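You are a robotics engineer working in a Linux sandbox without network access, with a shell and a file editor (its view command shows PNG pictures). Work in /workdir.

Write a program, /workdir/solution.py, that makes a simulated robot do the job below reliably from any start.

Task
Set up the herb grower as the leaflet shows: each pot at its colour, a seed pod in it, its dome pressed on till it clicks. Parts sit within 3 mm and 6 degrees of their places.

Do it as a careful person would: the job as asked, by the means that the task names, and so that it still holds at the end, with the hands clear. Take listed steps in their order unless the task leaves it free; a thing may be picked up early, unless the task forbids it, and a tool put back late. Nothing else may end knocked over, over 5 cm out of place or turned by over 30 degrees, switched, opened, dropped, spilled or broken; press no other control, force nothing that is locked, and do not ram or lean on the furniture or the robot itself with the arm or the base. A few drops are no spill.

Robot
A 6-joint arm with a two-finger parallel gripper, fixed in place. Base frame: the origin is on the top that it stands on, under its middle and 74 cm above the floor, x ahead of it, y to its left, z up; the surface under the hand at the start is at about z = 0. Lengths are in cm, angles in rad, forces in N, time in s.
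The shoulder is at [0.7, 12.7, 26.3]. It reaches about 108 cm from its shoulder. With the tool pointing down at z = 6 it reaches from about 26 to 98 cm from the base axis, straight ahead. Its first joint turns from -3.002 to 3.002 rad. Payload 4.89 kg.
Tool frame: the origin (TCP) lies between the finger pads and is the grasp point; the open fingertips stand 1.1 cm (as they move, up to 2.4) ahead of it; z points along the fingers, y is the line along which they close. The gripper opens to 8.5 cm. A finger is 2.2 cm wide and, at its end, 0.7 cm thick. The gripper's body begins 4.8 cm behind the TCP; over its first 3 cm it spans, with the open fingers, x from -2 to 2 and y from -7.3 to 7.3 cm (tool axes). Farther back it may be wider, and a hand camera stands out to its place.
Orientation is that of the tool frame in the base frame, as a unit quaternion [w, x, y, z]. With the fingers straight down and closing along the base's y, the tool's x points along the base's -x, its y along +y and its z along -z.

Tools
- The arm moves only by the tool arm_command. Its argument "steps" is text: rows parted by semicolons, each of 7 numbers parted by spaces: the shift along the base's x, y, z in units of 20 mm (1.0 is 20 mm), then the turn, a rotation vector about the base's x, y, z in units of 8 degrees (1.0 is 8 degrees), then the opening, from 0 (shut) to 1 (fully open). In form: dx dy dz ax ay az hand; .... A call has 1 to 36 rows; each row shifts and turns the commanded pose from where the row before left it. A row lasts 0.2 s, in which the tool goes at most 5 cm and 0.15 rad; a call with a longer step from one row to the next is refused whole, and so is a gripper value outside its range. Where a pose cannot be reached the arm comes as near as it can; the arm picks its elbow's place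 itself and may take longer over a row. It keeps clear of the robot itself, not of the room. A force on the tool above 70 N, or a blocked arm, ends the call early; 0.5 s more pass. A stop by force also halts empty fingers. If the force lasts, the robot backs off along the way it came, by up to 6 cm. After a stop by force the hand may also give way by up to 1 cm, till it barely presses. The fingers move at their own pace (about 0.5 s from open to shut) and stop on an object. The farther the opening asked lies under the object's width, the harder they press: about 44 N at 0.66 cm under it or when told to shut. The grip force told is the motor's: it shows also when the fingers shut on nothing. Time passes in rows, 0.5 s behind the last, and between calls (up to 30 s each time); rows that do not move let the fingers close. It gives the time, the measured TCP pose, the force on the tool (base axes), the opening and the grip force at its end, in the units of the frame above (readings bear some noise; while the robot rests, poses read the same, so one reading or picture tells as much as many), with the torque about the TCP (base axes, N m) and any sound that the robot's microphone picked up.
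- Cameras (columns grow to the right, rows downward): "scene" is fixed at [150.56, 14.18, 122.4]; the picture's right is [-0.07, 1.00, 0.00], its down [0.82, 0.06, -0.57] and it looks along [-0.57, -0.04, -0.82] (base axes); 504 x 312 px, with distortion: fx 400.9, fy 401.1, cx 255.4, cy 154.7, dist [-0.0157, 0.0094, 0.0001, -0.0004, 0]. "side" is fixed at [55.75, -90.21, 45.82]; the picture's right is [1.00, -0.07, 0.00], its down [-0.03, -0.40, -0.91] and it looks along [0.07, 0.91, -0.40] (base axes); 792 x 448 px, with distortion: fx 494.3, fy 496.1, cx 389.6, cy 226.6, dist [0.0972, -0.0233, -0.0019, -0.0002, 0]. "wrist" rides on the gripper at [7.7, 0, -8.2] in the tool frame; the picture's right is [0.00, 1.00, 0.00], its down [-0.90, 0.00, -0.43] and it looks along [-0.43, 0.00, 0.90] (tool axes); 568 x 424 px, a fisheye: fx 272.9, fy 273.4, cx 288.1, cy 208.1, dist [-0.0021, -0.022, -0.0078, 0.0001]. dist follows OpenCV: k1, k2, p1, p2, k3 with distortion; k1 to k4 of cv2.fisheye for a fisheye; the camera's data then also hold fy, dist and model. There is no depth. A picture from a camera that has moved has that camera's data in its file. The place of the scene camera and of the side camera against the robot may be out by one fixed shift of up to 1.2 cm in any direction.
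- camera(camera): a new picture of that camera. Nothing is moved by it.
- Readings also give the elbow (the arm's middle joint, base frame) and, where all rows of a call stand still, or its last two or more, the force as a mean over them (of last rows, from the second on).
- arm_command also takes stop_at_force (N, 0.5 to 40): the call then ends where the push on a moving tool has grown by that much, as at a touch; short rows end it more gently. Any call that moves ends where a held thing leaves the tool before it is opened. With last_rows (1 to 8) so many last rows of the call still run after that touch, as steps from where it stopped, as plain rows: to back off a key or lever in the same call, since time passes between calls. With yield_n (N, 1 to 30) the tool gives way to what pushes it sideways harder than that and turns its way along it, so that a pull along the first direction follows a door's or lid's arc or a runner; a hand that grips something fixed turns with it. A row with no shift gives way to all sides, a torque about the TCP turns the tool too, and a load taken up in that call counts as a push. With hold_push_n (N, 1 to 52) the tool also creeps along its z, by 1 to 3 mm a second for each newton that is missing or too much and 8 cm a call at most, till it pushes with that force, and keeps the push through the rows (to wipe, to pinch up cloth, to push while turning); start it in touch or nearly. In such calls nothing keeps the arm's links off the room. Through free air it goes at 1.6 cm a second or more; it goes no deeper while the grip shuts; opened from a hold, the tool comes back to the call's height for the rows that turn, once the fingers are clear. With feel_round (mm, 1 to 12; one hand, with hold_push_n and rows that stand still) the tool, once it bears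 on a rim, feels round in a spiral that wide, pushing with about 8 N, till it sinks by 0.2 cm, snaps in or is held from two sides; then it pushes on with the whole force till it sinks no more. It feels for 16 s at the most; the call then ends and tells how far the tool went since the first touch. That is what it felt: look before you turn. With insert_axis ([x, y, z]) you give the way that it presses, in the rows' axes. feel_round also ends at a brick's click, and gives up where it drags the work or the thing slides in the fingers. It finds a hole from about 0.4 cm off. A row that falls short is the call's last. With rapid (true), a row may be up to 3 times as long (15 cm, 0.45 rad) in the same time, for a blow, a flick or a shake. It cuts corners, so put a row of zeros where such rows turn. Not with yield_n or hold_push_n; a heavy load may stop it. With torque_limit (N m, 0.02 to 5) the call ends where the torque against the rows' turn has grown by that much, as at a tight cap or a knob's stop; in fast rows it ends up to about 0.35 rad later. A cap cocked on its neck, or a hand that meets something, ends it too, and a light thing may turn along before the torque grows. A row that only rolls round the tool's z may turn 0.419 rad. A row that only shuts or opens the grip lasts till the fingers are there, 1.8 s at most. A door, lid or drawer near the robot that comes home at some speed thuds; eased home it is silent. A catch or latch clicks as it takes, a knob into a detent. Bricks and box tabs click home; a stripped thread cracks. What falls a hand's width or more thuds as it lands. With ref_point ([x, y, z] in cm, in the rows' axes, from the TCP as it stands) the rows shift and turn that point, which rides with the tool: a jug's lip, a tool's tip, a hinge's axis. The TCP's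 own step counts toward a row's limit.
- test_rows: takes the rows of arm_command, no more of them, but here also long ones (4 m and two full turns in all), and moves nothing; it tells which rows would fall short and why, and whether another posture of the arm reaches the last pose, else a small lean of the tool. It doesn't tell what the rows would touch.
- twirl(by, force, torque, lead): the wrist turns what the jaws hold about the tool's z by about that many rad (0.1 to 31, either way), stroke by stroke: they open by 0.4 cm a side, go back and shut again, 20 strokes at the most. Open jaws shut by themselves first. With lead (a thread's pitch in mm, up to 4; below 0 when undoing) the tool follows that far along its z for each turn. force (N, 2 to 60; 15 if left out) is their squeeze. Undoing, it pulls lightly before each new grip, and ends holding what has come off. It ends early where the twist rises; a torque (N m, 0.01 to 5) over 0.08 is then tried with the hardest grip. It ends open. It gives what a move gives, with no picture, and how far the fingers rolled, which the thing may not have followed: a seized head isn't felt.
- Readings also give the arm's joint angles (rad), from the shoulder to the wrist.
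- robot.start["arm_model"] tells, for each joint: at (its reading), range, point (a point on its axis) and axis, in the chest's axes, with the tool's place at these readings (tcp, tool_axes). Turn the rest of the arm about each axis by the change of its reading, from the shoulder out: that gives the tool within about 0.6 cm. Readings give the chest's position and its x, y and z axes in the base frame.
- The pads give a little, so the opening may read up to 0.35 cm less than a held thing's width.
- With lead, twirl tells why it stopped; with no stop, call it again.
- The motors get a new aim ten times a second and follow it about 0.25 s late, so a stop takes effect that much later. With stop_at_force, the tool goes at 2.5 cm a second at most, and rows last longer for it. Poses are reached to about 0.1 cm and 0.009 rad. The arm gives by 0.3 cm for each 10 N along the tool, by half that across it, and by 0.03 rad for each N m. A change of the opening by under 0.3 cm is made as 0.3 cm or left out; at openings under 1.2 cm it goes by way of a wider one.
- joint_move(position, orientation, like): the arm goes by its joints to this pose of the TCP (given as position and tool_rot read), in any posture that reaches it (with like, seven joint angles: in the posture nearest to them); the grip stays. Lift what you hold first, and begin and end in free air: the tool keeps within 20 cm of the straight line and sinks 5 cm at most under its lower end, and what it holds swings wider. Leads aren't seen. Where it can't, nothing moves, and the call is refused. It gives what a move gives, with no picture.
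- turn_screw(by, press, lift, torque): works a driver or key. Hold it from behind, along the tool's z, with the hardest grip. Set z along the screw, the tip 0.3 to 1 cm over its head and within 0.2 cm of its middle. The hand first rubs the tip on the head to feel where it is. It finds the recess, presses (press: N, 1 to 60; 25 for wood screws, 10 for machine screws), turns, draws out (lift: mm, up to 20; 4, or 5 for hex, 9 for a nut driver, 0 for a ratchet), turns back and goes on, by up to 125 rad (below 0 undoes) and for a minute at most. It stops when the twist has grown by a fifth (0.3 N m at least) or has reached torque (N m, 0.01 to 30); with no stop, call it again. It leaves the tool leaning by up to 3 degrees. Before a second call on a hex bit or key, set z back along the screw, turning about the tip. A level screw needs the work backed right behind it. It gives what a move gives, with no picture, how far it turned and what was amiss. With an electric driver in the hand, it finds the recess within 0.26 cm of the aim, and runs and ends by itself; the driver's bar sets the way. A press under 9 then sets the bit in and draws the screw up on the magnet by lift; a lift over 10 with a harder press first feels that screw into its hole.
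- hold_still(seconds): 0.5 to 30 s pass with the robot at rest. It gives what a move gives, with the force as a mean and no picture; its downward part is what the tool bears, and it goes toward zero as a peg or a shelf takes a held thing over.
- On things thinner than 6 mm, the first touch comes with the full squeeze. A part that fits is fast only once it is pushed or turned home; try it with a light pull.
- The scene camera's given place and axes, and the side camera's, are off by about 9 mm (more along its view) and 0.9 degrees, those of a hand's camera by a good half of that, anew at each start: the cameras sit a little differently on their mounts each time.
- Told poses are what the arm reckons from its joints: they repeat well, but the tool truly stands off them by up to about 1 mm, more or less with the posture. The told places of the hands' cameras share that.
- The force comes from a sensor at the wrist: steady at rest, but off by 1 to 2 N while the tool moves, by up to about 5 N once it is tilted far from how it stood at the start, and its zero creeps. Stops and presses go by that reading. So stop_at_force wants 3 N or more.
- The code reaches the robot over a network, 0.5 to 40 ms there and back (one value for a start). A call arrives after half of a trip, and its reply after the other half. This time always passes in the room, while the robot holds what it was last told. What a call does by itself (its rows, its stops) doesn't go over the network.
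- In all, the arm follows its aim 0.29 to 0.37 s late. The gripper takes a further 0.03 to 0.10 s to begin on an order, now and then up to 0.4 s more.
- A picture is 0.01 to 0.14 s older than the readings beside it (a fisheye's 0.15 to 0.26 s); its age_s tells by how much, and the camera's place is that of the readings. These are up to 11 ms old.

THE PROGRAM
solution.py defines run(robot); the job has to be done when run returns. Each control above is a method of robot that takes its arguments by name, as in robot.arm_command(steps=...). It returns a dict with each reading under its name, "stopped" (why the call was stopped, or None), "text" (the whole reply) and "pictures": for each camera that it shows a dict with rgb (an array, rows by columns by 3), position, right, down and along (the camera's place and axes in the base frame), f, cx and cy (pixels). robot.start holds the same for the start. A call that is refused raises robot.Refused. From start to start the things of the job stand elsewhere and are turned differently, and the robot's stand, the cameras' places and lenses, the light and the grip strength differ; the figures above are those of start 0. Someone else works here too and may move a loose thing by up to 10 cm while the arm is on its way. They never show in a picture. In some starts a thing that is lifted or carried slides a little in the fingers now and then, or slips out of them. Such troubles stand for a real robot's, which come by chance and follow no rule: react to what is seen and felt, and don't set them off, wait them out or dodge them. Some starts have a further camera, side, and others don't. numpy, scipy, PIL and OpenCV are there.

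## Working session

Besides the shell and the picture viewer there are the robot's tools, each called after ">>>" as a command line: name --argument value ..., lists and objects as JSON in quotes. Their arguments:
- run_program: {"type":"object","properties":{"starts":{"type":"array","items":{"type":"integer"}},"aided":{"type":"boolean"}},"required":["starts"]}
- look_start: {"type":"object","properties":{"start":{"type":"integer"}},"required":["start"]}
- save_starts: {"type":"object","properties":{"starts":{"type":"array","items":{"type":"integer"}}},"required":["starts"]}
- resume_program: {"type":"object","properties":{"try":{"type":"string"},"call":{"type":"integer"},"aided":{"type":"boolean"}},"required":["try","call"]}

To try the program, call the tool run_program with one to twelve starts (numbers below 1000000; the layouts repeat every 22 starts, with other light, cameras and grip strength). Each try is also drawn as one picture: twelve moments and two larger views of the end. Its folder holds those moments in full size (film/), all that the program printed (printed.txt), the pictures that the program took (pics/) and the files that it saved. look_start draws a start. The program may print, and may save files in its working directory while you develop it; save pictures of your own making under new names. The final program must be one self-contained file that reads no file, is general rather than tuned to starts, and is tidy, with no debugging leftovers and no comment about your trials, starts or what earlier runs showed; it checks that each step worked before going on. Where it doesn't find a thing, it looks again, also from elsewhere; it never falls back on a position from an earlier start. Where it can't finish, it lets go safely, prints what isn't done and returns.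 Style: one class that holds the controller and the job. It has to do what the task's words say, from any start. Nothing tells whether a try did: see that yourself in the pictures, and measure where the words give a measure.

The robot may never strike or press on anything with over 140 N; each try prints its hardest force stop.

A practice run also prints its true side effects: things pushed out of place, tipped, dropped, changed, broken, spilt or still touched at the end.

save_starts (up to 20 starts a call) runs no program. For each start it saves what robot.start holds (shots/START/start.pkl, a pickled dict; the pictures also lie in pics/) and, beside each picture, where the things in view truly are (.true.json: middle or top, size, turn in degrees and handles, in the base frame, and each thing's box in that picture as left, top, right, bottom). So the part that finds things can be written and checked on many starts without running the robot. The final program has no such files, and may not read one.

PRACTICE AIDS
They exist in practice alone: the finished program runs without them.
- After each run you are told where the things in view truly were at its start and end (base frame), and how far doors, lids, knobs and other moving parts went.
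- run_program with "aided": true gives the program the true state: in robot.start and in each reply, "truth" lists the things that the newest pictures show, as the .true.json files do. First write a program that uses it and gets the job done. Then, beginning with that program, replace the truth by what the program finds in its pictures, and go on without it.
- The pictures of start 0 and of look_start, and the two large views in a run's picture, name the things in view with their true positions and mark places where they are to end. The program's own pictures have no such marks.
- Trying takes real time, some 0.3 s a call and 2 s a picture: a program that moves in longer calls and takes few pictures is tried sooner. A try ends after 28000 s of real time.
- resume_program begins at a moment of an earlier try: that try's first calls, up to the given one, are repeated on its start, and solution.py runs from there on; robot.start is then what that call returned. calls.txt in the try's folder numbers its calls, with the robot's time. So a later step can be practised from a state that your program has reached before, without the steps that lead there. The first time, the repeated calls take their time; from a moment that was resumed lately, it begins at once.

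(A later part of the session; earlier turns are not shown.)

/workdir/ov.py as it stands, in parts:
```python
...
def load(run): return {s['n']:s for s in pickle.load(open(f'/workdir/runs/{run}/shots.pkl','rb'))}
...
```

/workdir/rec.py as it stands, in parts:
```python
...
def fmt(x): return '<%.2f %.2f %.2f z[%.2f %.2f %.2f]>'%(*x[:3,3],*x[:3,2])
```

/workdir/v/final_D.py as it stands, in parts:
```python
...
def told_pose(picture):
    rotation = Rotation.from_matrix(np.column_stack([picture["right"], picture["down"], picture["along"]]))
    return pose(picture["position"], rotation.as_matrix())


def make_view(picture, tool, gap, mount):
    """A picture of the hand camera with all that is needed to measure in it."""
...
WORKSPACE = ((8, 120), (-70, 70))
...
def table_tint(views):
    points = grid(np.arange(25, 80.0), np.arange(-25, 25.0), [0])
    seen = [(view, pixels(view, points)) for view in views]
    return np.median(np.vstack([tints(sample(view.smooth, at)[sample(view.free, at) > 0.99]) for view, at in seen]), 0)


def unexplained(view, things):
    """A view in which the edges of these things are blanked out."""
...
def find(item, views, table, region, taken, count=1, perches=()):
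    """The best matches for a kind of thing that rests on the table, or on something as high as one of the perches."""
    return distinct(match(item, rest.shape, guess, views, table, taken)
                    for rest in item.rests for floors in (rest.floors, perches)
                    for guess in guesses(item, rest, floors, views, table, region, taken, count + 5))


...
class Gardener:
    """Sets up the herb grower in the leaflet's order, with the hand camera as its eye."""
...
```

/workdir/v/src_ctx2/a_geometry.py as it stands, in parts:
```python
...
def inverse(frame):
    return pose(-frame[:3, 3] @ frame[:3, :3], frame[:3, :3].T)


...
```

View /workdir/runs/033_start544/film.png

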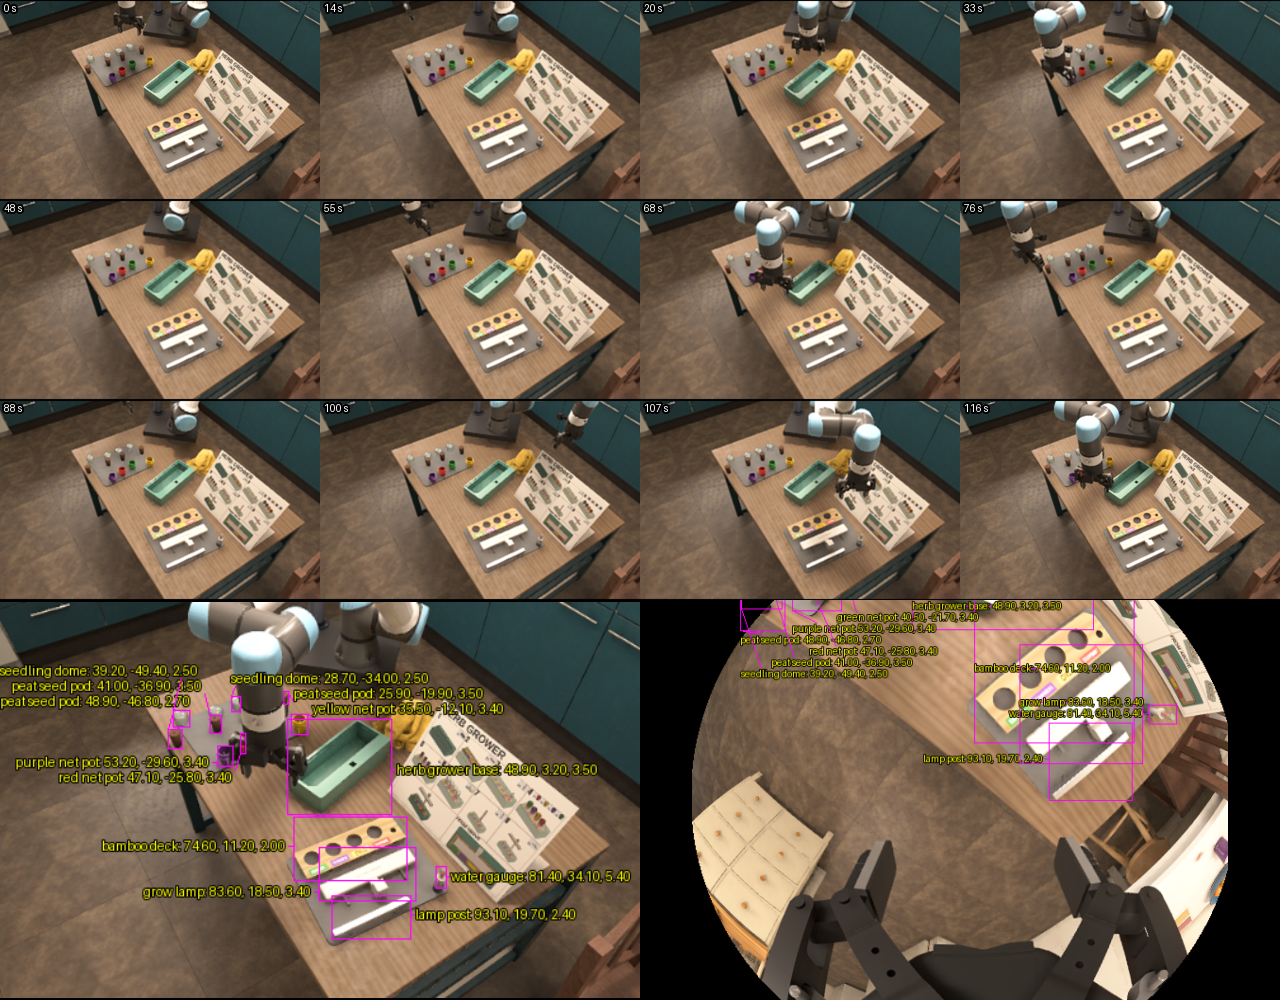

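```bash
cd /workdir && cat src/c_camera.py src/d_finding.py
```

```text
# ---------------------------------------------------------------- pictures

def project(view, local):
    """Pixels of points given in the camera's axes."""
    k = view.dist
    radius = np.hypot(local[..., 0], local[..., 1]) + 1e-9
    angle = np.minimum(np.arctan2(radius, local[..., 2]), 1.4)
    square = angle * angle
    scale = angle * (1 + square * (k[0] + square * (k[1] + square * (k[2] + square * k[3])))) / radius
    return local[..., :2] * scale[..., None] * view.focal + view.centre


def pixels(view, points):
    return project(view, apply(inverse(view.eye), points))


def sample(image, pixel):
    pixel = np.asarray(pixel, np.float32)
    flat = pixel.reshape(-1, 2)
    padded = np.zeros((len(flat) // 1024 + 1, 1024, 2), np.float32)
    padded.reshape(-1, 2)[:len(flat)] = flat
    values = cv2.remap(image, padded, None, cv2.INTER_LINEAR)
    return values.reshape(-1, *image.shape[2:])[:len(flat)].reshape(pixel.shape[:-1] + image.shape[2:])


def free_area(view, margin):
    """The part of the picture that neither the fingers nor the rim of the lens cover."""
    height, width = view.rgb.shape[:2]
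    mask = np.zeros((height, width), np.uint8)
    cv2.circle(mask, tuple(int(c) for c in view.centre), int(view.focal[0] * 1.0), 1, -1)
    half, tip = view.gap / 2, fingertip(view.gap)
    pieces = [[(1.1, half, tip), (1.1, half + 0.7, tip), (1.1, half, tip - 3.8), (1.1, half + 0.7, tip - 3.8)],
              [(0.8, half, tip - 0.8), (0.8, half + 1.3, tip - 0.8), (0.8, half, tip - 4), (0.8, half + 1.6, tip - 4)],
              [(1.9, half + 0.1, tip - 4), (1.9, half + 1.5, tip - 4), (1.9, 0.4, -7.5), (1.9, 2.5, -7.5)],
              [(1.4, half + 0.5, tip - 4.2), (1.4, half + 3.2, tip - 4.2), (1.4, 7.4, -7.5), (1.4, 2, -7.5)]]
    for piece in pieces:
        for side in (-1, 1):
            corners = np.array(piece) * (1, side, 1)
            outline = pixels(view, apply(view.tool, np.vstack([corners, corners * (-1, 1, 1)])))
            cv2.fillConvexPoly(mask, cv2.convexHull(np.round(outline).astype(np.int32)), 0)
    mask[:1], mask[-14:], mask[:, :1], mask[:, -1:] = 0, 0, 0, 0
    return cv2.erode(mask, np.ones((2 * margin + 1, 2 * margin + 1), np.uint8)).astype(np.float32)


def told_pose(picture):
    rotation = Rotation.from_matrix(np.column_stack([picture["right"], picture["down"], picture["along"]]))
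    return pose(picture["position"], rotation.as_matrix())


def make_view(picture, tool, gap, mount):
    """A picture of the hand camera with all that is needed to measure in it."""
    told = told_pose(picture)
    view = Record(rgb=np.ascontiguousarray(picture["rgb"]), told=told, eye=told @ mount, tool=tool, gap=gap,
                  focal=np.array([picture["f"], picture["fy"]]), centre=np.array([picture["cx"], picture["cy"]]),
                  dist=np.asarray(picture["dist"], float))
    view.smooth = cv2.GaussianBlur(view.rgb.astype(np.float32), (0, 0), 0.7)
    view.slopes = [cv2.Scharr(view.smooth, cv2.CV_32F, 1 - k, k) / 32 for k in range(2)]
    view.free = free_area(view, 3)
    return view


# ---------------------------------------------------------------- fitting shapes to the edges in pictures

SIGHT_STEPS = np.array([0.12, 0.25, 0.4, 0.6, 0.85, 1.15, 1.5, 2, 2.6, 3.3, 4, 4.8, 5.6, 6.5, 7.5, 8.5, 10, 12])


def hidden_by(shape, frame, points, eye, depth):
    """Which of these points (base frame) the shape hides from the eye."""
    back = inverse(frame)
    points, eye = apply(back, points), apply(back, eye)
    sight = points[:, None] + unit(eye - points)[:, None] * SIGHT_STEPS[:, None]
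    return shape.field(sight).min(1) < -depth


def hidden(points, view, things):
    """Which of these points any of the things hides in a view."""
    covered = np.zeros(len(points), bool)
    for other in things:
        near = np.linalg.norm(points - other.pose[:3, 3], axis=1) < other.shape.reach + 5
        if near.any():
            covered[near] |= hidden_by(other.shape, other.pose, points[near], view.eye[:3, 3], 0.025)
    return covered


def visible_edges(view, shape, frame, others=()):
    """Edge samples (in the shape's axes) that this view can show."""
    eye = view.eye[:3, 3]
    edges = shape.edges(apply(inverse(frame), eye))
    edges = edges[~hidden_by(shape, frame, apply(frame, edges[:, :3]), eye, 0.025)]
    points = apply(frame, edges[:, :3])
    steep = np.abs(np.sum(unit(points - eye) * (edges[:, 3:] @ frame[:3, :3].T), 1)) > 0.97
    return edges[(sample(view.free, pixels(view, points)) > 0.99) & ~steep & ~hidden(points, view, others)]


def outline_pixels(view, frame, edges):
    """Pixels of edge samples and the edges' normals in the picture."""
    local = inverse(view.eye) @ frame
    pixel = project(view, apply(local, edges[:, :3]))
    tangent = unit(project(view, apply(local, edges[:, :3] + 0.01 * edges[:, 3:])) - pixel)
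    return pixel, tangent[:, ::-1] * (1, -1)


def edge_strength(view, pixel, normal):
    """How strong an edge with this normal is at these pixels."""
    slope_x, slope_y = sample(view.slopes[0], pixel), sample(view.slopes[1], pixel)
    across = slope_x * normal[..., :1] + slope_y * normal[..., 1:]
    along = slope_y * normal[..., :1] - slope_x * normal[..., 1:]
    return np.linalg.norm(across, axis=-1), np.linalg.norm(along, axis=-1)


def find_edges(view, pixel, normal, spread):
    """For each sample the offset along its normal to the likeliest edge, and that edge's weight."""
    offsets = np.arange(-int(4 * spread + 3), int(4 * spread + 3) + 1) * 0.5
    across, along = edge_strength(view, pixel[:, None] + normal[:, None] * offsets[:, None], normal[:, None])
    before, middle, after = across[:, :-2], across[:, 1:-1], across[:, 2:]
    clear = np.maximum(middle - 1.5 * along[:, 1:-1], 0) * ((middle > before) & (middle >= after))
    weight = clear ** 2 / (clear ** 2 + 4.0 ** 2)
    merit = weight * (clear + 1) ** 0.25 * np.exp(-0.5 * (offsets[1:-1] / (1.3 * spread)) ** 2)
    best = np.arange(len(pixel)), merit.argmax(1)
    bend = before[best] - 2 * middle[best] + after[best]
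    fine = np.clip(0.25 * (before[best] - after[best]) / np.minimum(bend, -1e-6), -0.25, 0.25)
    return offsets[1:-1][best[1]] + fine, weight[best]


def best_shift(view, pixel, normal, spread):
    """The shift in the picture that lays a whole outline best on the edges there."""
    every = len(pixel) // 250 + 1
    shifts = grid(*[np.linspace(-2 * spread, 2 * spread, 21)] * 2)
    across, along = edge_strength(view, pixel[::every] + shifts[:, None], normal[::every])
    clear = np.maximum(across - along, 0)
    return shifts[np.argmax(np.mean(clear / (clear + 6), 1) * np.exp(-np.sum(shifts ** 2, 1) / (6 * spread) ** 2))]


def edge_terms(view, frame, edges, spread):
    """Offsets to the edges found, their weights, and how they change with the pose and with the camera's mount."""
    pixel, normal = outline_pixels(view, frame, edges)
    if spread > 3:
        offset, weight = normal @ best_shift(view, pixel, normal, spread), np.ones(len(pixel))
    else:
        offset, weight = find_edges(view, pixel, normal, spread)
        weight = weight / (1 + (offset / (0.7 * spread)) ** 2) ** 2
    points = apply(frame, edges[:, :3])
    local = apply(inverse(view.eye), points)
    slope = np.column_stack([np.sum((project(view, local + 0.01 * axis) - pixel) * normal, 1) / 0.01
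                             for axis in np.eye(3)])
    pull = slope @ view.eye[:3, :3].T
    by_pose = np.hstack([pull, np.cross(points - frame[:3, 3], pull)])
    by_mount = np.hstack([-slope, np.cross(slope, local)])
    return offset, weight, by_pose, by_mount


def nudged(frame, step):
    return pose(frame[:3, 3] + step[:3], turn(step[3:]) @ frame[:3, :3])


def fit(shape, guess, views, slack, spreads=(4, 2.5, 1.5, 1, 0.8), others=()):
    """Fit a shape's pose to the views; slack is how far (shift x, y, z, turn x, y, z) the guess may be off."""
    stiffness = np.diag(1 / np.square(slack)) if np.ndim(slack) == 1 else slack
    frame = guess
    for spread in spreads:
        seen = [(view, visible_edges(view, shape, frame, others)) for view in views]
        for _ in range(2):
            error = np.concatenate([frame[:3, 3] - guess[:3, 3], turn_vector(frame[:3, :3] @ guess[:3, :3].T)])
            matrix, vector = stiffness.copy(), -stiffness @ error
            for view, edges in seen:
                if len(edges):
                    offset, weight, by_pose, _ = edge_terms(view, frame, edges, spread)
                    weighted = by_pose.T * weight / (2 * spread) ** 2
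                    matrix, vector = matrix + weighted @ by_pose, vector + weighted @ offset
            frame = nudged(frame, np.linalg.solve(matrix, vector))
    return Record(pose=frame, score=agreement(shape, frame, views, others))


def best_fit(shape, trials, views, slack, spreads=(4, 2.5, 1.5, 1, 0.8), others=()):
    """The best of the fits from several guesses, each given with the lead in score that it needs to be believed."""
    matches = [(fit(shape, guess, views, slack, spreads, others), doubt) for guess, doubt in trials]
    return max(matches, key=lambda entry: entry[0].score - entry[1])[0]


def agreement(shape, frame, views, others=()):
    """The share of a shape's edges that the views confirm."""
    total, count = 0.0, 0
    for view in views:
        edges = visible_edges(view, shape, frame, others)
        if len(edges):
            offset, weight = find_edges(view, *outline_pixels(view, frame, edges), 0.8)
            total, count = total + np.sum(weight * np.exp(-0.5 * (offset / 0.9) ** 2)), count + len(edges)
    return total / (count + 5)



# ---------------------------------------------------------------- finding things

CELL = 0.4
WORKSPACE = ((8, 120), (-70, 70))


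def tints(colours):
    logs = np.log(np.asarray(colours, np.float32) + 8)
    return np.stack([logs[..., 0] - logs[..., 1], logs[..., 2] - logs[..., 1], logs.mean(-1)], -1)


def likeness(item, tint):
    return np.exp(-0.5 * np.sum(np.square((tint - item.tint) / item.tolerance), -1))


def table_tint(views):
    points = grid(np.arange(25, 80.0), np.arange(-25, 25.0), [0])
    seen = [(view, pixels(view, points)) for view in views]
    return np.median(np.vstack([tints(sample(view.smooth, at)[sample(view.free, at) > 0.99]) for view, at in seen]), 0)


def unexplained(view, things):
    """A view in which the edges of these things are blanked out."""
    lines = np.zeros(view.free.shape, np.uint8)
    for known in things:
        edges = visible_edges(view, known.shape, known.pose, without(things, [known]))
        ends = [pixels(view, apply(known.pose, edges[:, :3] + side * edges[:, 3:])) for side in (-0.2, 0.2)]
        cv2.polylines(lines, list(np.round(np.stack(ends, 1) * 16).astype(np.int32)), False, 1, 2, shift=4)
    return Record(**{**vars(view), "free": view.free * (1 - lines)})


def masked(view, points):
    """A view in which all that lies between these points is blanked out."""
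    free = view.free.copy()
    cv2.fillConvexPoly(free, cv2.convexHull(np.round(pixels(view, points)).astype(np.int32)), 0)
    return Record(**{**vars(view), "free": cv2.erode(free, np.ones((7, 7)))})


def from_above(views, level, region, taken):
    """The views laid over each other on a level plane: each one's weight and tints, and their mean edge directions.
    Left out is what these things stand on or hide."""
    xs, ys = (np.arange(*span, CELL) for span in region)
    points = grid(xs, ys, [level]).reshape(len(xs), len(ys), 3).astype(np.float32)
    vacant, tall = np.ones(points.shape[:2], bool), []
    for other in taken:
        near = np.linalg.norm((points - other.pose[:3, 3])[..., :2], axis=-1) < other.shape.reach + 1
        heights = apply(other.pose, other.shape.skin)[:, 2]
        for z in np.percentile(heights, (5, 60)):
            vacant[near] &= other.shape.field(apply(inverse(other.pose), points[near] * (1, 1, 0) + z * Z)) > 0.2
        tall += [(other, heights.max())] * int(heights.max() > level + 3 and other.shape.reach > 15)
    layers, edges, total = [], 0, 0
    for view in views:
        at, sight = pixels(view, points), view.eye[:3, 3] - points
        length = np.linalg.norm(sight, axis=-1)
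        weight = (sight[..., 2] / length) ** 4 * np.minimum(40 / length, 1.5) ** 2
        weight *= vacant & (sample(view.free, at) > 0.9)
        for other, top in tall:
            rising = sight[::3, ::3] / sight[::3, ::3, 2:]
            gaps = [other.shape.field(apply(inverse(other.pose), points[::3, ::3] + rising * (z - level)))
                    for z in np.linspace(level, top, 10)]
            weight *= cv2.resize(np.min(gaps, 0), weight.shape[::-1]) > other.kind.margin
        image = sample(view.smooth, at)
        along_x, along_y = (cv2.Scharr(image, cv2.CV_32F, k, 1 - k) / 32 for k in range(2))
        doubled = np.sum((along_x + 1j * along_y) ** 2, -1)
        edges, total = edges + weight * doubled / (np.abs(doubled) + 9.0 ** 2), total + weight
        layers.append((weight, tints(image)))
    total = np.maximum(total, 0.25)
    return Record(points=points, edges=edges / total, layers=[(weight / total, tint) for weight, tint in layers])


def stencils(rest, yaw):
    """What a resting thing looks like from above: its edge directions and its area, about its middle."""
    frame = pose(rotation=turn(Z * yaw)) @ rest.pose
    edges = rest.shape.edges(apply(inverse(frame), 60 * Z))
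    points, tangents = apply(frame, edges[:, :3]), edges[:, 3:] @ frame[:3, :3].T
    keep = (np.abs(points[:, 2] - rest.level) < 1.5) & (np.abs(tangents[:, 2]) < 0.5)
    middle = points[:, :2].mean(0)
    half = int(np.abs(points[:, :2] - middle).max() / CELL) + 2
    lines = np.zeros((2 * half + 1,) * 2, complex)
    cells = np.round((points[keep, :2] - middle) / CELL).astype(int) + half
    np.add.at(lines, tuple(cells.T), -(tangents[keep, 0] + 1j * tangents[keep, 1]) ** 2 / keep.sum())
    steps = np.arange(-half, half + 1) * CELL
    probes = grid(steps + middle[0], steps + middle[1], [0.5, rest.level - 0.3])
    inside = rest.shape.field(apply(inverse(frame), probes))
    area = (inside.reshape(*lines.shape, 2).min(-1) < 0.05).astype(float)
    return shifted(frame, -np.append(middle, 0)), lines, area / area.sum()


def guesses(item, rest, floors, views, table, region, taken, count):
    """The likeliest poses of a thing that rests in this way, away from the things already taken."""
    found = []
    for floor in floors:
        higher = [other for other in taken if highest(other.shape, other.pose) > floor + rest.level - 0.3]
        plan = from_above(views, floor + rest.level, region, higher)
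        colour = sum(weight * likeness(item, tint - table) for weight, tint in plan.layers)
        maps = [np.float32(part) for part in (plan.edges.real, plan.edges.imag, colour)]
        best, frames = np.zeros(colour.shape), np.zeros(colour.shape + (4, 4))
        for yaw in np.linspace(0, rest.period, int(rest.period * rest.shape.reach / 1.1) + 1, endpoint=False):
            frame, lines, area = stencils(rest, yaw)
            real, imaginary, share = (cv2.filter2D(part, -1, stencil, borderType=cv2.BORDER_CONSTANT)
                                      for part, stencil in zip(maps, (lines.real, lines.imag, area)))
            merit = np.maximum(real + imaginary + 0.1, 0) * (share + 0.05)
            better = merit > best
            best[better], frames[better] = merit[better], frame
        for cell in zip(*np.nonzero((best == cv2.dilate(best, np.ones((7, 7)))) & (best > 0.02))):
            found.append((best[cell], shifted(frames[cell], plan.points[cell] * (1, 1, 0) + floor * Z)))
    return [frame for _, frame in sorted(found, key=lambda entry: -entry[0])[:count]]


def leaning_guesses(item, views, table, point):
    """The likeliest poses of a long part that has come to rest near a point with one end up on something."""
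    found = []
    for direction in np.arange(8) * np.pi / 4:
        slope = pose(point * (1, 1, 0), turn(0.3 * heading(direction)))
        tilted = [Record(**{**vars(view), "eye": inverse(slope) @ view.eye}) for view in views]
        poses = guesses(item, item.rests[0], range(0, 10, 2), tilted, table, [(-26, 26)] * 2, [], 3)
        found += [slope @ guess for guess in poses]
    return found


def thing(item, frame, shape=None, score=1.0):
    return Record(kind=item, shape=shape or item.shape, pose=frame, score=score)


def obstacle(name, shape, frame, margin):
    return thing(Record(name=name, shape=shape, margin=margin, grips=[]), frame)


def target(frame, cost=0.0, rim=None, approach=(3 * Z, 1.2 * Z, -0.6 * Z), force=4):
    """A pose to bring a part to: a seat with this rim, or a place on the table that is approached by these offsets."""
    return Record(pose=frame, cost=cost, rim=rim, approach=approach, force=force)


def tipped_targets(upright):
    """A dome cannot lie on its side, nor can the hand turn it right over so near the table. So it is stood on the edge
    of its rim and drawn back and down, which rolls it between the pads till it falls upright."""
    targets = []
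    for tilt, direction in grid((1.15, 1.25, 1.4), np.arange(12) * np.pi / 6):
        ahead, pads = heading(direction), upright.pose[:3, 3] + 1.5 * Z
        frame = swung(shifted(upright.pose, 1.1 * Z), pads, tilt * np.cross(Z, ahead))
        targets.append(target(frame, upright.cost + 8 * tilt, None, (4 * Z + 2 * ahead, Z + 2 * ahead, 0 * Z), 28))
    return targets


def without(items, unwanted):
    return [item for item in items if not any(item is other for other in unwanted)]


def best_views(views, point, count):
    """The views that show the surroundings of this point nearest and most squarely."""
    def worth(view):
        sight = point - view.eye[:3, 3]
        shown = sample(view.free, pixels(view, point + grid(*[(-2, 0, 2)] * 3))).mean()
        return shown * np.dot(unit(sight), view.eye[:3, 2]) / np.dot(sight, sight)
    return [view for view in sorted(views, key=worth, reverse=True)[:count] if worth(view) > 0]


def paint(part, views, table, others):
    """How like its own colour the views are where this part should show."""
    middle = centre_of(part.shape, pose())
    core = np.vstack([middle + (part.shape.skin - middle) * scale for scale in (0.6, (0.8, 0.8, 0.92))])
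    core = apply(part.pose, core[part.shape.field(core) < 0])
    shares = [[0]]
    for view in views:
        at = pixels(view, core)
        shown = (sample(view.free, at) > 0.99) & ~hidden(core, view, others)
        shares.append(likeness(part.kind, tints(sample(view.smooth, at[shown])) - table))
    return np.concatenate(shares).mean()


def misfit(part, others):
    """How deep a part would reach into the table or into other things, or how high it would hover over them."""
    skin = apply(part.pose, part.shape.skin)
    gap = min([other.shape.field(apply(inverse(other.pose), skin)).min() for other in others] + [skin[:, 2].min()])
    return max(-gap, min(gap, skin[:, 2].min() - RAIL_TOP))


def match(item, shape, guess, views, table, taken, rough=False):
    """A thing fitted to the views from a guess. Its score tells how sure that is, its rank which of two is better."""
    near, lean = best_views(views, centre_of(shape, guess), 5), 0.1 if shape.round else 0.03
    if rough:
        guess = fit(shape, guess, near, (1.5, 1.5, 1.5, 0.001, 0.001, 0.001), (5,), taken).pose
    fitted = fit(shape, guess, near, (1, 1, 0.4, lean, lean, 0.15), (2.5, 1.8, 1.3, 0.9), taken)
    part = thing(item, fitted.pose, shape)
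    colour, fault = paint(part, near, table, taken), 0.25 * max(0, misfit(part, taken) - 0.4)
    part.terms = fitted.score, colour, misfit(part, taken)
    part.score = fitted.score * min(1, 0.4 + 2 * colour) - fault
    part.rank = part.score * (0.7 + colour) * (0.9 if fitted.pose[2, 2] < -0.7 else 1)
    return part


def distinct(parts):
    """The best of these matches at each place, best first."""
    found = []
    for part in sorted(parts, key=lambda part: -part.rank):
        middle = centre_of(part.shape, part.pose)
        if all(np.linalg.norm(middle - centre_of(other.shape, other.pose)) > 2.8 for other in found):
            found.append(part)
    return found


def find(item, views, table, region, taken, count=1, perches=()):
    """The best matches for a kind of thing that rests on the table, or on something as high as one of the perches."""
    return distinct(match(item, rest.shape, guess, views, table, taken)
                    for rest in item.rests for floors in (rest.floors, perches)
                    for guess in guesses(item, rest, floors, views, table, region, taken, count + 5))


def settle(part, views, table, taken):
    """The best match near a rough one for a part that may have come to rest in any way."""
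    shape, frame = part.kind.shape, part.pose
    angles = np.arange(8) * np.pi / 7 if shape.round else (0, 0.2, 0.4, np.pi)
    spins = [angle * frame[:3, :3] @ axis for angle in angles
             for axis in ring(1, 0, int(1 + 12 * np.sin(angle)) if shape.round else 4)[:, :3]]
    trials = [match(part.kind, shape, swung(frame, centre_of(shape, frame), spin), views, table, taken, rough=True)
              for spin in spins]
    best = distinct([match(part.kind, part.shape, frame, views, table, taken)] + trials)[0]
    return distinct([best, match(part.kind, best.shape, best.pose, views, table, taken)])[0]


def rest_guesses(part, eye):
    """How a part may truly lie where it was seen: as seen, flat on a floor, end for end, or aslant on a mat's edge."""
    shape, middle = part.shape, centre_of(part.shape, part.pose)
    ups = [(part.pose @ twin)[:3, :3] @ rest.pose[2, :3] for rest in part.kind.rests for twin in part.kind.twins]
    flat, sight = swung(part.pose, middle, np.cross(max(ups, key=lambda up: up[2]), Z)), unit(middle - eye)
    lies = [(flat, floor, 0) for floor in FLOORS]
    if shape.round:
        lies += [(swung(flat, middle, np.pi * (X if abs(flat[2, 2]) > 0.5 else Z)), floor, 0.04) for floor in FLOORS]
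        lies += [(swung(flat, middle, (0.2 + k % 2 * 0.07) * heading(k * np.pi / 12)), 0, 0.04) for k in range(24)]
    found = [(part.pose, 0.08)]
    for frame, floor, doubt in lies:
        rise = floor - lowest(shape, frame)
        if abs(rise) < (0.75 if shape.round else 0.4):
            found.append((shifted(frame, sight * rise / sight[2]), doubt))
    return found


def heaps(views, table, taken):
    """Large coloured things that are not part of the kit, as blocks to keep clear of."""
    plan = from_above(views, 4, WORKSPACE, taken)
    gaudy = sum(weight * (np.linalg.norm((tint - table)[..., :2] - (-0.07, 0.08), axis=-1) > 0.25)
                for weight, tint in plan.layers) > 0.5
    found = []
    solid_parts = cv2.morphologyEx(np.uint8(gaudy), cv2.MORPH_OPEN, np.ones((17, 17)))
    labels = cv2.connectedComponents(np.uint8(gaudy) & cv2.dilate(solid_parts, np.ones((13, 13))))[1]
    for label in np.unique(labels[solid_parts > 0]):
        outline = cv2.convexHull(plan.points[labels == label][:, :2].copy())[:, 0]
        middle = outline.mean(0)
        shape = solid([prism(outline - middle, 0, 11, cell=0.2)], [loop(outline - middle, z, 1) for z in (0, 11)])
        found.append(obstacle("heap", shape, pose([*middle, 0]), 0.5))
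    return found


def bare_spots(views, table, outline, taken):
    """Points of the table inside an outline, and for each how far it is to anything but the bare table top."""
    plan = from_above(views, 0.4, WORKSPACE, taken)
    inside = plane_field(outline, cell=CELL)(plan.points[..., 0], plan.points[..., 1]) < 0
    wooden = sum(weight * (np.linalg.norm((tint - table)[..., :2], axis=-1) < 0.13) for weight, tint in plan.layers)
    bare = inside & (cv2.blur(wooden, (3, 3)) > 0.5)
    return plan.points * (1, 1, 0), CELL * cv2.distanceTransform(np.uint8(bare), cv2.DIST_L2, 5)


def label_tint(views, deck, x):
    """The colour of the label in front of the deck's hole at x, without its white lettering."""
    points = apply(deck.pose, grid(x + np.linspace(-2, 2, 21), LABEL_ROW + np.linspace(-0.6, 0.6, 7), [0.8]))
    near = best_views(views, points.mean(0), 2)
    seen = np.vstack([tints(sample(view.smooth, pixels(view, points))) for view in near])
    return np.median(seen[seen[:, 2] <= np.median(seen[:, 2])], 0)


def calibrate(views, things, mount):
    """How the hand camera truly sits, from things that lie level and were seen from many sides."""
    slack = [1, 1, 1, 0.02, 0.02, 0.02] + [1, 1, 1, 0.002, 0.002, 0.1] * len(things)
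    for spread in (6, 5, 4, 3.1, 2, 2, 1.5, 1.5, 1, 1, 1, 0.8, 0.8):
        matrix, vector = np.diag(1 / np.square(slack)), np.zeros(len(slack))
        matrix[8, 8], vector[8] = 1e4, -1e4 * things[0].pose[2, 3]
        for k, seen in enumerate(things):
            index = np.r_[0:6, 6 + 6 * k:12 + 6 * k]
            vector[index[9:11]] = np.cross(seen.pose[:3, 2], Z)[:2] * matrix[index[9], index[9]]
            for view in views:
                edges = visible_edges(view, seen.shape, seen.pose)
                if len(edges):
                    offset, weight, by_pose, by_mount = edge_terms(view, seen.pose, edges, spread)
                    terms = np.hstack([by_mount, by_pose])
                    weighted = terms.T * weight / 4
                    matrix[np.ix_(index, index)] += weighted @ terms
                    vector[index] += weighted @ offset
        step = np.linalg.solve(matrix, vector).reshape(-1, 6)
        mount = mount @ pose(step[0, :3], turn(step[0, 3:]))
        for seen, change in zip(things, step[1:]):
            seen.pose = nudged(seen.pose, change)
        for view in views:
            view.eye = view.told @ mount
    return mount
```

```bash
cd /workdir && cat src/f_seeing.py
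```

```text
    # ------------------------------------------------------------ looking

    def camera_pose(self, point, direction, pitch, reach, dip=0.0):
        """The tool pose that shows a point from this far, along direction and pitch away from plumb, and by the angle
        dip above the middle of the picture."""
        along = np.sin(pitch) * heading(direction) - np.cos(pitch) * Z
        eye = pose(point - reach * along, axes(along, heading(direction + np.pi / 2)) @ turn(-dip * X))
        return eye @ inverse(self.camera_in_tool @ self.mount)

    def picture(self):
        self.read(self.robot.hold_still(seconds=0.5))
        return make_view(self.robot.camera(camera="wrist")["pictures"]["wrist"], self.tool, self.gap, self.mount)

    def survey(self, swing=0):
        """Pictures of the whole table from high above everything on it; swing (degrees) shifts them all."""
        if not self.held:
            self.opening = FULL_GAP
        self.follow([self.raised(self.tool, self.carried(), 35)])
        views = []
        for radius, azimuth, pitch in SURVEY:
            direction = np.radians(azimuth + swing)
            eye = self.shoulder * (1, 1, 0) + radius * heading(direction) + 44 * Z
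            goal = self.raised(self.camera_pose(eye, direction, pitch, 0), self.carried(), 28)
            self.follow(self.sweep(self.tool, goal))
            views.append(self.picture())
        return views

    def look_at(self, point, turns, pitch, reach, count=1, dip=0.0):
        """Pictures of a point from the first of these directions (from the radial one) that the arm can take."""
        views = []
        for spin in turns:
            for lean in (pitch, pitch + 0.25, pitch + 0.5):
                goal = self.camera_pose(point, bearing(point - self.shoulder) + spin, lean, reach, dip)
                if len(views) < count and self.clearance([goal], self.carried(), [self.held]) > 2 and self.travel(goal):
                    views.append(self.picture())
                    break
        return views

    def known(self, name):
        return [part for part in self.things if part.kind.name == name]

    def add(self, name, views):
        """Look in the views for the things of a kind that are missing, and tell whether all are known now."""
        item = self.kinds[name]
        missing = item.count - len(self.known(name))
        if missing:
            views = [unexplained(view, self.things) for view in views]
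            for part in find(item, views, self.table, WORKSPACE, self.things, missing)[:missing]:
                if part.score > 0.36:
                    self.note_down(part)
        return len(self.known(name)) == item.count

    def note_down(self, part):
        """Of the post's two ends, the one that first lay nearer to the arm is its foot."""
        self.things.append(part)
        if part.kind.name == "post":
            if self.post_axis is None:
                self.post_axis = centre_of(part.shape, part.pose) - self.shoulder
            if part.pose[:3, 2] @ self.post_axis < 0:
                part.pose = part.pose @ pose(POST_LENGTH * Z, turn(X * np.pi))

    def learn_camera(self):
        """Find the base and the deck, and learn from them how the hand camera truly sits."""
        for swing in SWINGS:
            self.things, views = [], self.survey(swing)
            self.table = table_tint(views)
            if self.add("base", views) and self.add("deck", views):
                self.add("leaflet", views)
                self.base = self.things[0]
                middle = apply(self.base.pose, 7 * Z)
                for turns, pitch in (((1.7, 1.3, 2.1), 0.55), ((0, 0.4, -0.4), 0.15), ((-1.7, -1.3, -2.1), 0.55)):
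                    views += self.look_at(middle, turns, pitch, 32)
                self.things, self.built = self.things[:2], [self.base]
                self.mount = calibrate(views, self.things, self.mount)
                return views
        raise RuntimeError("the base and the deck were not found")

    def take_stock(self):
        """Find everything on the table."""
        views = self.overview = self.learn_camera()
        self.add("leaflet", views)
        self.things += heaps(views, self.table, self.things)
        if not all([self.add(name, views) for name in self.kinds]):
            views = self.survey(SWINGS[1])
            for name in self.kinds:
                self.add(name, views)
        self.stock = [Record(**vars(part)) for part in self.things]
        feet = np.vstack([apply(part.pose, part.shape.skin) for part in self.things])
        self.outline = cv2.convexHull(np.float32(feet[feet[:, 2] < 3, :2]))[:, 0]

    def read_labels(self):
        """The kind of pot that the label at each of the deck's holes asks for."""
        deck, = self.known("deck")
        pots = [item for item in self.kinds.values() if item.name.endswith(" pot")]
        white = self.kinds["post"].tint
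        labels = np.array([label_tint(self.overview, deck, x) - self.table - white for x, _ in DECK_HOLES])
        kinship = unit(labels[:, :2]) @ unit([(item.tint - white)[:2] for item in pots]).T
        return [pots[k].name for k in linear_sum_assignment(kinship, maximize=True)[1]]

    def spot(self, name, views, last=None):
        """Look in the views for a part that may lie anywhere, or round the point where it was last. Check the likely
        places from near by, and tell whether it was found."""
        item, scene = self.kinds[name], (self.table, self.things)
        views = [unexplained(view, self.things) for view in views]
        region = WORKSPACE if last is None else [(middle - 30, middle + 30) for middle in last[:2]]
        rough = find(item, views, self.table, region, self.things, perches=PERCHES)
        if last is not None and item.shape.reach > 12:
            rough = distinct(rough + [match(item, item.shape, guess, views, *scene)
                                      for guess in leaning_guesses(item, views, self.table, last)])
        rough = [part for part in rough if np.hypot(*(centre_of(part.shape, part.pose) - self.shoulder)[:2]) < REACH]
        for part in distinct(settle(part, views, *scene) for part in rough[:4]):
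            if part.score > 0.27:
                middle = centre_of(part.shape, part.pose)
                close = self.look_at(middle, AROUND, 0.45, 20 + part.shape.reach, count=3)
                close = [unexplained(view, self.things) for view in close] + best_views(views, middle, 3 - len(close))
                self.note("rough", part, part.score)
                part = settle(part, close, *scene)
                self.note("close", part, part.score, part.terms)
                if part.score > 0.36:
                    self.track(part, close)
                    self.note_down(part)
                    return True
        return False

    def search(self, name, last=None):
        """Look for a missing part round the point where it was last, then all over the table."""
        if last is not None:
            views = self.look_at(last * (1, 1, 0), AROUND, 0.3, 38, count=3)
            if views and self.spot(name, views, last):
                return
        for swing in SWINGS:
            if self.spot(name, self.survey(swing)):
                return

    def lose(self, part):
        """Forget where a part was, and look for it."""
        self.things = without(self.things, [part])
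        if part.kind.name == "post":
            self.post_axis = part.pose[:3, 2]
        self.search(part.kind.name, centre_of(part.shape, part.pose))

    def track(self, part, views):
        """Measure a loose part again where it was last seen, and tell whether the newest view shows it there."""
        lean, others = 0.05 if part.shape.round else 0.008, without(self.things, [part])
        trials = rest_guesses(part, views[-1].eye[:3, 3])
        found = best_fit(part.shape, trials, views, (0.3, 0.3, 0.04, lean, lean, 0.05), others=others)
        if agreement(part.shape, found.pose, views[-1:], others) < 0.3:
            return False
        part.pose = found.pose
        return True

    def move_built(self, base_pose):
        level = pose(base_pose[:3, 3] * (1, 1, 0), axes(Z, base_pose[:3, 0]))
        change = level @ inverse(self.base.pose)
        for part in self.built:
            part.pose = change @ part.pose

    def track_base(self, views):
        """Measure the base again, with all that is built on it, and tell whether it is still there."""
        found = fit(self.base.shape, self.base.pose, views, (0.3, 0.3, 0.01, 0.0005, 0.0005, 0.02), (3.1, 2, 1.3, 0.9),
                    without(self.things, [self.base]))
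        self.note("base", found)
        if found.score > 0.3:
            self.move_built(found.pose)
        return found.score > 0.3

    def find_base(self):
        """Look past the held part for the base, which may have been moved."""
        middle, skin = apply(self.base.pose, 7 * Z), apply(self.held.in_hand, self.held.shape.skin)
        views = [masked(view, apply(view.tool, skin)) for dip in (0.6, 0.35)
                 for view in self.look_at(middle, AROUND, 0, 42, 3, dip)]
        region = [(centre - 32, centre + 32) for centre in middle[:2]]
        others = without(self.things, self.built + [self.held])
        matches = find(self.base.kind, views, self.table, region, others) if views else []
        self.note("find_base", matches)
        if matches and matches[0].score > 0.2:
            self.move_built(matches[0].pose)
            self.track_base(views)

    def track_held(self, view, slides):
        """Measure how the held part sits between the fingers; it may have slid or swung in them."""
        part = self.held
        part.pose = self.tool @ part.in_hand
        pads = apply(self.tool, grid([-1, 0, 1], [0], fingertip(self.gap) - np.arange(3)))
        pivot, across, upward = pads[4], self.tool[:3, 1], self.tool[:3, :3] @ part.upward
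        trials = [(shifted(swung(part.pose, pivot, swing * across), -slide * Z),
                   0.12 * bool(slide) + 0.18 * bool(swing))
                  for slide in slides for swing in part.kind.swing * np.array([0, -3.3, 3.3, -8.3, 8.3])]
        trials[1:] = [trial for trial in trials[1:] if part.shape.field(apply(inverse(trial[0]), pads)).min() < 0]
        vertical, sideways = np.outer(upward, upward), np.outer(across, across)
        stiffness = block_diag(np.eye(3) / 0.15 ** 2 + vertical / 0.04 ** 2 + sideways / 0.08 ** 2,
                               (np.eye(3) - sideways) / 0.01 ** 2 + sideways / part.kind.swing ** 2)
        lever = np.eye(6)
        lever[:3, 3:] = np.cross(pivot - part.pose[:3, 3], np.eye(3))
        found = best_fit(part.shape, trials, [view], lever.T @ stiffness @ lever, (2.5, 1.8, 1.3, 0.9),
                         without(self.things, [part]))
        self.note("held", found, part.pose)
        if found.score > 0.33:
            part.pose, part.in_hand = found.pose, inverse(self.tool) @ found.pose

    def track_seat(self, view, step):
        """The pose of a step's seat, from the edges of its support round the seat's rim; None if it is gone."""
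        base_seen, support = self.track_base([view]), step.support
        shape = excerpt(support.shape, step.rim, step.extent)
        found = fit(shape, support.pose, [view], (0.07, 0.07, 0.005, 0.0005, 0.0005, 0.002), (1.5, 1, 0.8),
                    without(self.things, [support]))
        self.note("seat", found)
        if base_seen or found.score > 0.45:
            return (found.pose if found.score > 0.3 else support.pose) @ step.place
        return None
```

```bash
cd /workdir && cat src/b_parts.py | sed -n 150,231p && cat > t61.py <<'EOF'
import sys
from rec import *
run='033_start544'
st=pickle.load(open('shots/16/start.pkl','rb'))
g=Gardener(Record(start=st))
def V(n,gap=8.5):
    f=f'runs/{run}/pics/{n:03d}_wrist.json'; d=json.load(open(f)); d['rgb']=cv2.imread(f[:-4]+'png')[...,::-1]
    return make_view(d,told_pose(d)@inverse(g.camera_in_tool),gap,g.mount)
ns=sorted(int(f.split('/')[-1].split('_')[0]) for f in glob.glob(f'runs/{run}/pics/*wrist.json'))[1:]
print(ns)
k=int(sys.argv[1])
views=[V(n) for n in ns[10*k:10*k+10]]
tb=table_tint(views); print('table',tb)
th=[]
for name in ('base','deck'):
    item=g.kinds[name]
    vs=[unexplained(v,th) for v in views]
    r=find(item,vs,tb,WORKSPACE,th,1)
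    for p in r: print(name,fmt(p.pose),round(p.score,3),np.round(p.terms,3))
    if r: th.append(r[0])
cv2.imwrite(f'v/m544_{k}.png',np.vstack([np.hstack([cv2.resize(v.rgb[...,::-1],None,fx=.6,fy=.6) for v in views[i:i+5]]) for i in (0,5)]))
EOF
for k in 0 1 2; do python3 t61.py $k > v/t61_$k.txt 2>&1 & done; wait; cat v/t61_?.txt; nproc
```

```text
              for height, width, slack, cost in ((1.8, 3.7, 2.0, 0), (1.0, 3.5, 0.9, 1))]
    return kind(colour + " pot", shape, tint, (0.2, 0.25, 0.9), rests, 1, 3.58, grips, moving + [end_grip(5.2)])


def pod_kind():
    shape = lathed([(0, 0), (1.165, 0), (1.66, 5.4), (0, 5.4)], marks=[(0.37, 5.4)])
    rests = [resting(shape, 0, 5.4, 0), resting(shape, 84.8, 1.5), resting(shape, 180, 5.4, 0)]
    grips = [grip(3.9, lean, 3.25, 2.0, 0.35, corner=min(1, abs(lean) / 35), drop=1.3) for lean in both_ways(0, 15, 30)]
    grips += [grip(3.0, lean, 3.25, 2.0, 0.35, corner=0.1, drop=2.2, cost=0.5) for lean in both_ways(45, 55)]
    moving = [grip(3.0, lean, 3.05, 2.0, 0.35, bite=0.5 - abs(np.cos(np.radians(lean))))
              for lean in both_ways(70, 90, 110, 135)]
    return kind("pod", shape, (0.1, -0.04, -0.5), (0.04, 0.08, 0.4), rests, 4, 4.8, grips, moving + [end_grip(5.4)])


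def dome_kind():
    shape = dome_shape()
    grips = [grip(0.9, lean, 4.52, 1.8, 0.35, corner=min(1, abs(lean) / 35)) for lean in both_ways(0, 15, 30)]
    moving = [grip(0.7, lean, 4.6, 1.8, 0.35, bite=0.3 - 1.1 * abs(np.cos(np.radians(lean))) * (abs(lean) > 150))
              for lean in both_ways(60, 90, 128, 135, 142, 160, 180)]
    return kind("dome", shape, (-0.19, 0.16, 0.32), (0.035, 0.06, 0.17),
                [resting(shape, 0, 1.2, 0), resting(shape, 180, 3.3, 0)], 4, 1.3, grips, moving)


def gauge_kind():
    head = [(0.7, 4.95), (1.1, 4.95), (1.1, 5.47), (0.7, 5.47), (0.7, 9.2), (0, 9.2)]
    shape = lathed([(0, 0), (0.7, 0)] + head, count=24)
    in_cup = lathed([(0, 0), (1.27, 0), (1.27, 1.9), (0.7, 1.9)] + head, count=24)
    grips = [grip(6.2, lean, 1.4, 2.6, 0.35, corner=min(0.7, abs(lean) / 50)) for lean in both_ways(0, 15, 30, 40, 50)]
    moving = [grip(height, lean, 1.4, slack, 0.35, bite=0.5 - 1.1 * abs(np.cos(np.radians(lean))), cost=cost + extra)
              for height, cost in ((3.3, 0), (6.9, 0.3), (1.0, 1), (8.4, 1)) for slack, extra in ((2.4, 0), (1.0, 1))
              for lean in both_ways(45, 65, 90, 115, 135)]
    return kind("gauge", shape, (-0.11, 0.15, 0.2), (0.1, 0.1, 0.3),
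                [resting(in_cup, 0, 5.3, 0, (MAT_TOP,)), resting(shape, 85.4, 1.0)], 1, 4.95, grips, moving)


def deck_kind():
    """The deck is held by the web between two of its holes."""
    shape = deck_shape()
    grips = [grip(height, lean, 2.66, 2.6, 0.8, at=(x, 0.8), turned=side * np.pi / 2,
                  cost=abs(x + 1.5) / 3 + abs(lean) / 10 + 3 * height)
             for x in (-1.5, 4.5, -7.5) for side in (-1, 1) for lean in both_ways(0, 12, 24) for height in (-0.3, 0.15)]
    return kind("deck", shape, (-0.04, -0.1, 0.2), (0.1, 0.1, 0.25),
                [resting(shape, 0, 0.8, floors=(RAIL_TOP, 0.3))], 1, 0.8, grips)


def post_kind():
    """The post is fitted with the hand aslant and the camera below, where it sees the foot and the socket."""
    shape = post_shape()
    grips = [grip(10, -45, 1.6, 2.0, 0.9, bite=-0.15), grip(12, -52, 1.6, 2.0, 0.9, bite=-0.1, cost=0.3)]
    moving = [grip(height, lean, 1.6, slack, 0.9, bite=bite - 1.1 * abs(np.cos(np.radians(lean))),
                   rolls=both_ways(0, 0.15, 0.3, 0.45), cost=abs(height - 10) / 12 + cost)
              for height in (1.8, 5.5, 8, 10, 14, 18.2) for lean in both_ways(55, 70, 90, 110, 120, 135)
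              for bite, slack, cost in ((0.62, 2.0, 0), (0.1, 1.2, 2))]
    return kind("post", shape, (-0.12, 0.14, 0.25), (0.08, 0.1, 0.2),
                [resting(shape, 90, 1.4, np.pi, (RAIL_TOP, 0.3))], 1, SOCKET_DEPTH, grips, moving, twins=4,
                swing=0.008)


def lamp_kind():
    """The lamp is held by its cap, at best with one finger above the neck: so its weight cannot swing it.

    Once let go it leans the post in its socket, so the fingers open wide enough to stay clear of the cap."""
    shape = lamp_shape()
    grips = [grip(2.6, lean, 2.76, 1.6, 0.9, bite=1.05 - abs(lean) / 60, at=LAMP_CAP, turned=turned)
             for turned in (0, np.pi) for lean in both_ways(0, 12, 24, 36)]
    grips += [grip(2.2, lean, 2.76, 2.0, 0.9, bite=1.3, at=LAMP_CAP, turned=side * np.pi / 2, cost=2 + side / 2)
              for side in (-1, 1) for lean in both_ways(0, 12, 24, 36, 48)]
    return kind("lamp", shape, (-0.2, 0.2, 0.5), (0.08, 0.1, 0.2),
                [resting(shape, 0, 1.2, floors=(RAIL_TOP, 0.3))], 1, CAP_DEPTH, grips, release=2.6)


def kit():
    """All that is looked for on the table, the large things first."""
    base, leaflet = base_shape(), leaflet_shape()
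    kinds = [kind("base", base, (-0.41, 0.11, 0.1), (0.14, 0.1, 0.6), [resting(base, 0, 7, floors=(0,))]), deck_kind(),
             kind("leaflet", leaflet, (-0.15, 0.15, 0.3), (0.1, 0.1, 0.35), [resting(leaflet, 0, 0.4, floors=(0,))],
                  margin=1.0),
             lamp_kind(), post_kind(), pot_kind("green", (-0.66, -0.39, -0.5)), pot_kind("purple", (0.28, 0.76, -0.3)),
             pot_kind("yellow", (0.04, -0.62, -0.3)), pot_kind("red", (0.7, 0.04, -0.5)), pod_kind(), dome_kind(),
             gauge_kind()]
    return {item.name: item for item in kinds}

[4, 8, 11, 15, 18, 22, 25, 29, 32, 36, 41, 44, 48, 51, 55, 58, 62, 65, 69, 72, 78, 81, 85, 88, 92, 95, 99, 102, 106, 109]
table [ 0.21792984 -0.26755333  4.9816985 ]
base <49.26 3.78 -0.51 z[0.02 0.01 1.00]> 0.28 [0.383 0.658 0.809]
base <61.89 6.19 -0.15 z[-0.00 -0.01 1.00]> 0.186 [0.186 0.343 0.324]
base <53.29 -8.02 -0.08 z[0.01 -0.00 1.00]> 0.147 [0.148 0.299 0.163]
base <55.74 36.56 -0.17 z[0.00 0.01 1.00]> 0.14 [0.211 0.131 0.311]
base <58.25 39.14 -0.11 z[0.01 0.01 1.00]> 0.139 [0.21  0.132 0.315]
base <53.39 11.90 -0.52 z[-0.01 -0.03 1.00]> 0.091 [0.2   0.458 0.836]
deck <75.42 11.87 -0.02 z[-0.00 -0.01 1.00]> 0.549 [0.549 0.457 0.166]
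deck <71.62 16.57 0.21 z[-0.00 -0.01 1.00]> 0.415 [ 0.415  0.433 -0.086]
deck <79.24 7.31 -0.01 z[0.01 -0.01 1.00]> 0.399 [0.399 0.429 0.271]
[4, 8, 11, 15, 18, 22, 25, 29, 32, 36, 41, 44, 48, 51, 55, 58, 62, 65, 69, 72, 78, 81, 85, 88, 92, 95, 99, 102, 106, 109]
table [ 0.21767616 -0.26675797  4.9859014 ]
base <49.22 3.46 -0.55 z[-0.01 0.01 1.00]> 0.322 [0.416 0.675 0.774]
base <40.95 9.36 -0.05 z[-0.03 -0.01 1.00]> 0.169 [0.182 0.543 0.452]
base <53.72 11.51 -0.40 z[-0.02 -0.00 1.00]> 0.163 [0.229 0.548 0.663]
base <53.34 -7.62 -0.03 z[-0.00 -0.02 1.00]> 0.159 [0.162 0.292 0.341]
base <57.60 38.41 -0.20 z[-0.01 -0.00 1.00]> 0.158 [0.221 0.159 0.358]
deck <75.40 11.83 0.27 z[0.00 -0.00 1.00]> 0.488 [ 0.488  0.47  -0.203]
deck <71.56 16.46 0.32 z[0.01 -0.01 1.00]> 0.375 [ 0.375  0.481 -0.079]
deck <79.14 7.13 0.04 z[0.00 -0.02 1.00]> 0.351 [0.351 0.431 0.257]
deck <73.35 14.11 0.24 z[-0.02 -0.01 1.00]> 0.258 [ 0.258  0.525 -0.08 ]
[4, 8, 11, 15, 18, 22, 25, 29, 32, 36, 41, 44, 48, 51, 55, 58, 62, 65, 69, 72, 78, 81, 85, 88, 92, 95, 99, 102, 106, 109]
table [ 0.2145896  -0.26776505  4.9766307 ]
base <48.85 3.78 -0.23 z[-0.00 -0.01 1.00]> 0.36 [0.36  0.714 0.318]
base <53.65 11.43 -0.37 z[0.00 0.02 1.00]> 0.149 [0.198 0.589 0.596]
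base <39.12 10.73 -0.09 z[-0.01 -0.02 1.00]> 0.154 [0.154 0.48  0.254]
base <33.28 -0.74 -0.16 z[-0.00 0.01 1.00]> 0.157 [0.178 0.242 0.219]
base <53.41 -7.99 -0.04 z[-0.01 -0.00 1.00]> 0.144 [0.144 0.326 0.213]
base <44.39 16.07 -0.13 z[-0.01 -0.00 1.00]> 0.143 [0.143 0.319 0.223]
deck <75.42 11.81 0.25 z[-0.01 -0.01 1.00]> 0.471 [ 0.471  0.401 -0.189]
deck <71.56 16.47 0.29 z[-0.01 -0.02 1.00]> 0.422 [ 0.422  0.455 -0.087]
deck <79.21 7.18 0.18 z[0.02 -0.01 1.00]> 0.347 [0.347 0.357 0.122]
deck <73.41 14.12 0.21 z[-0.03 -0.01 1.00]> 0.269 [0.269 0.485 0.055]
2
```

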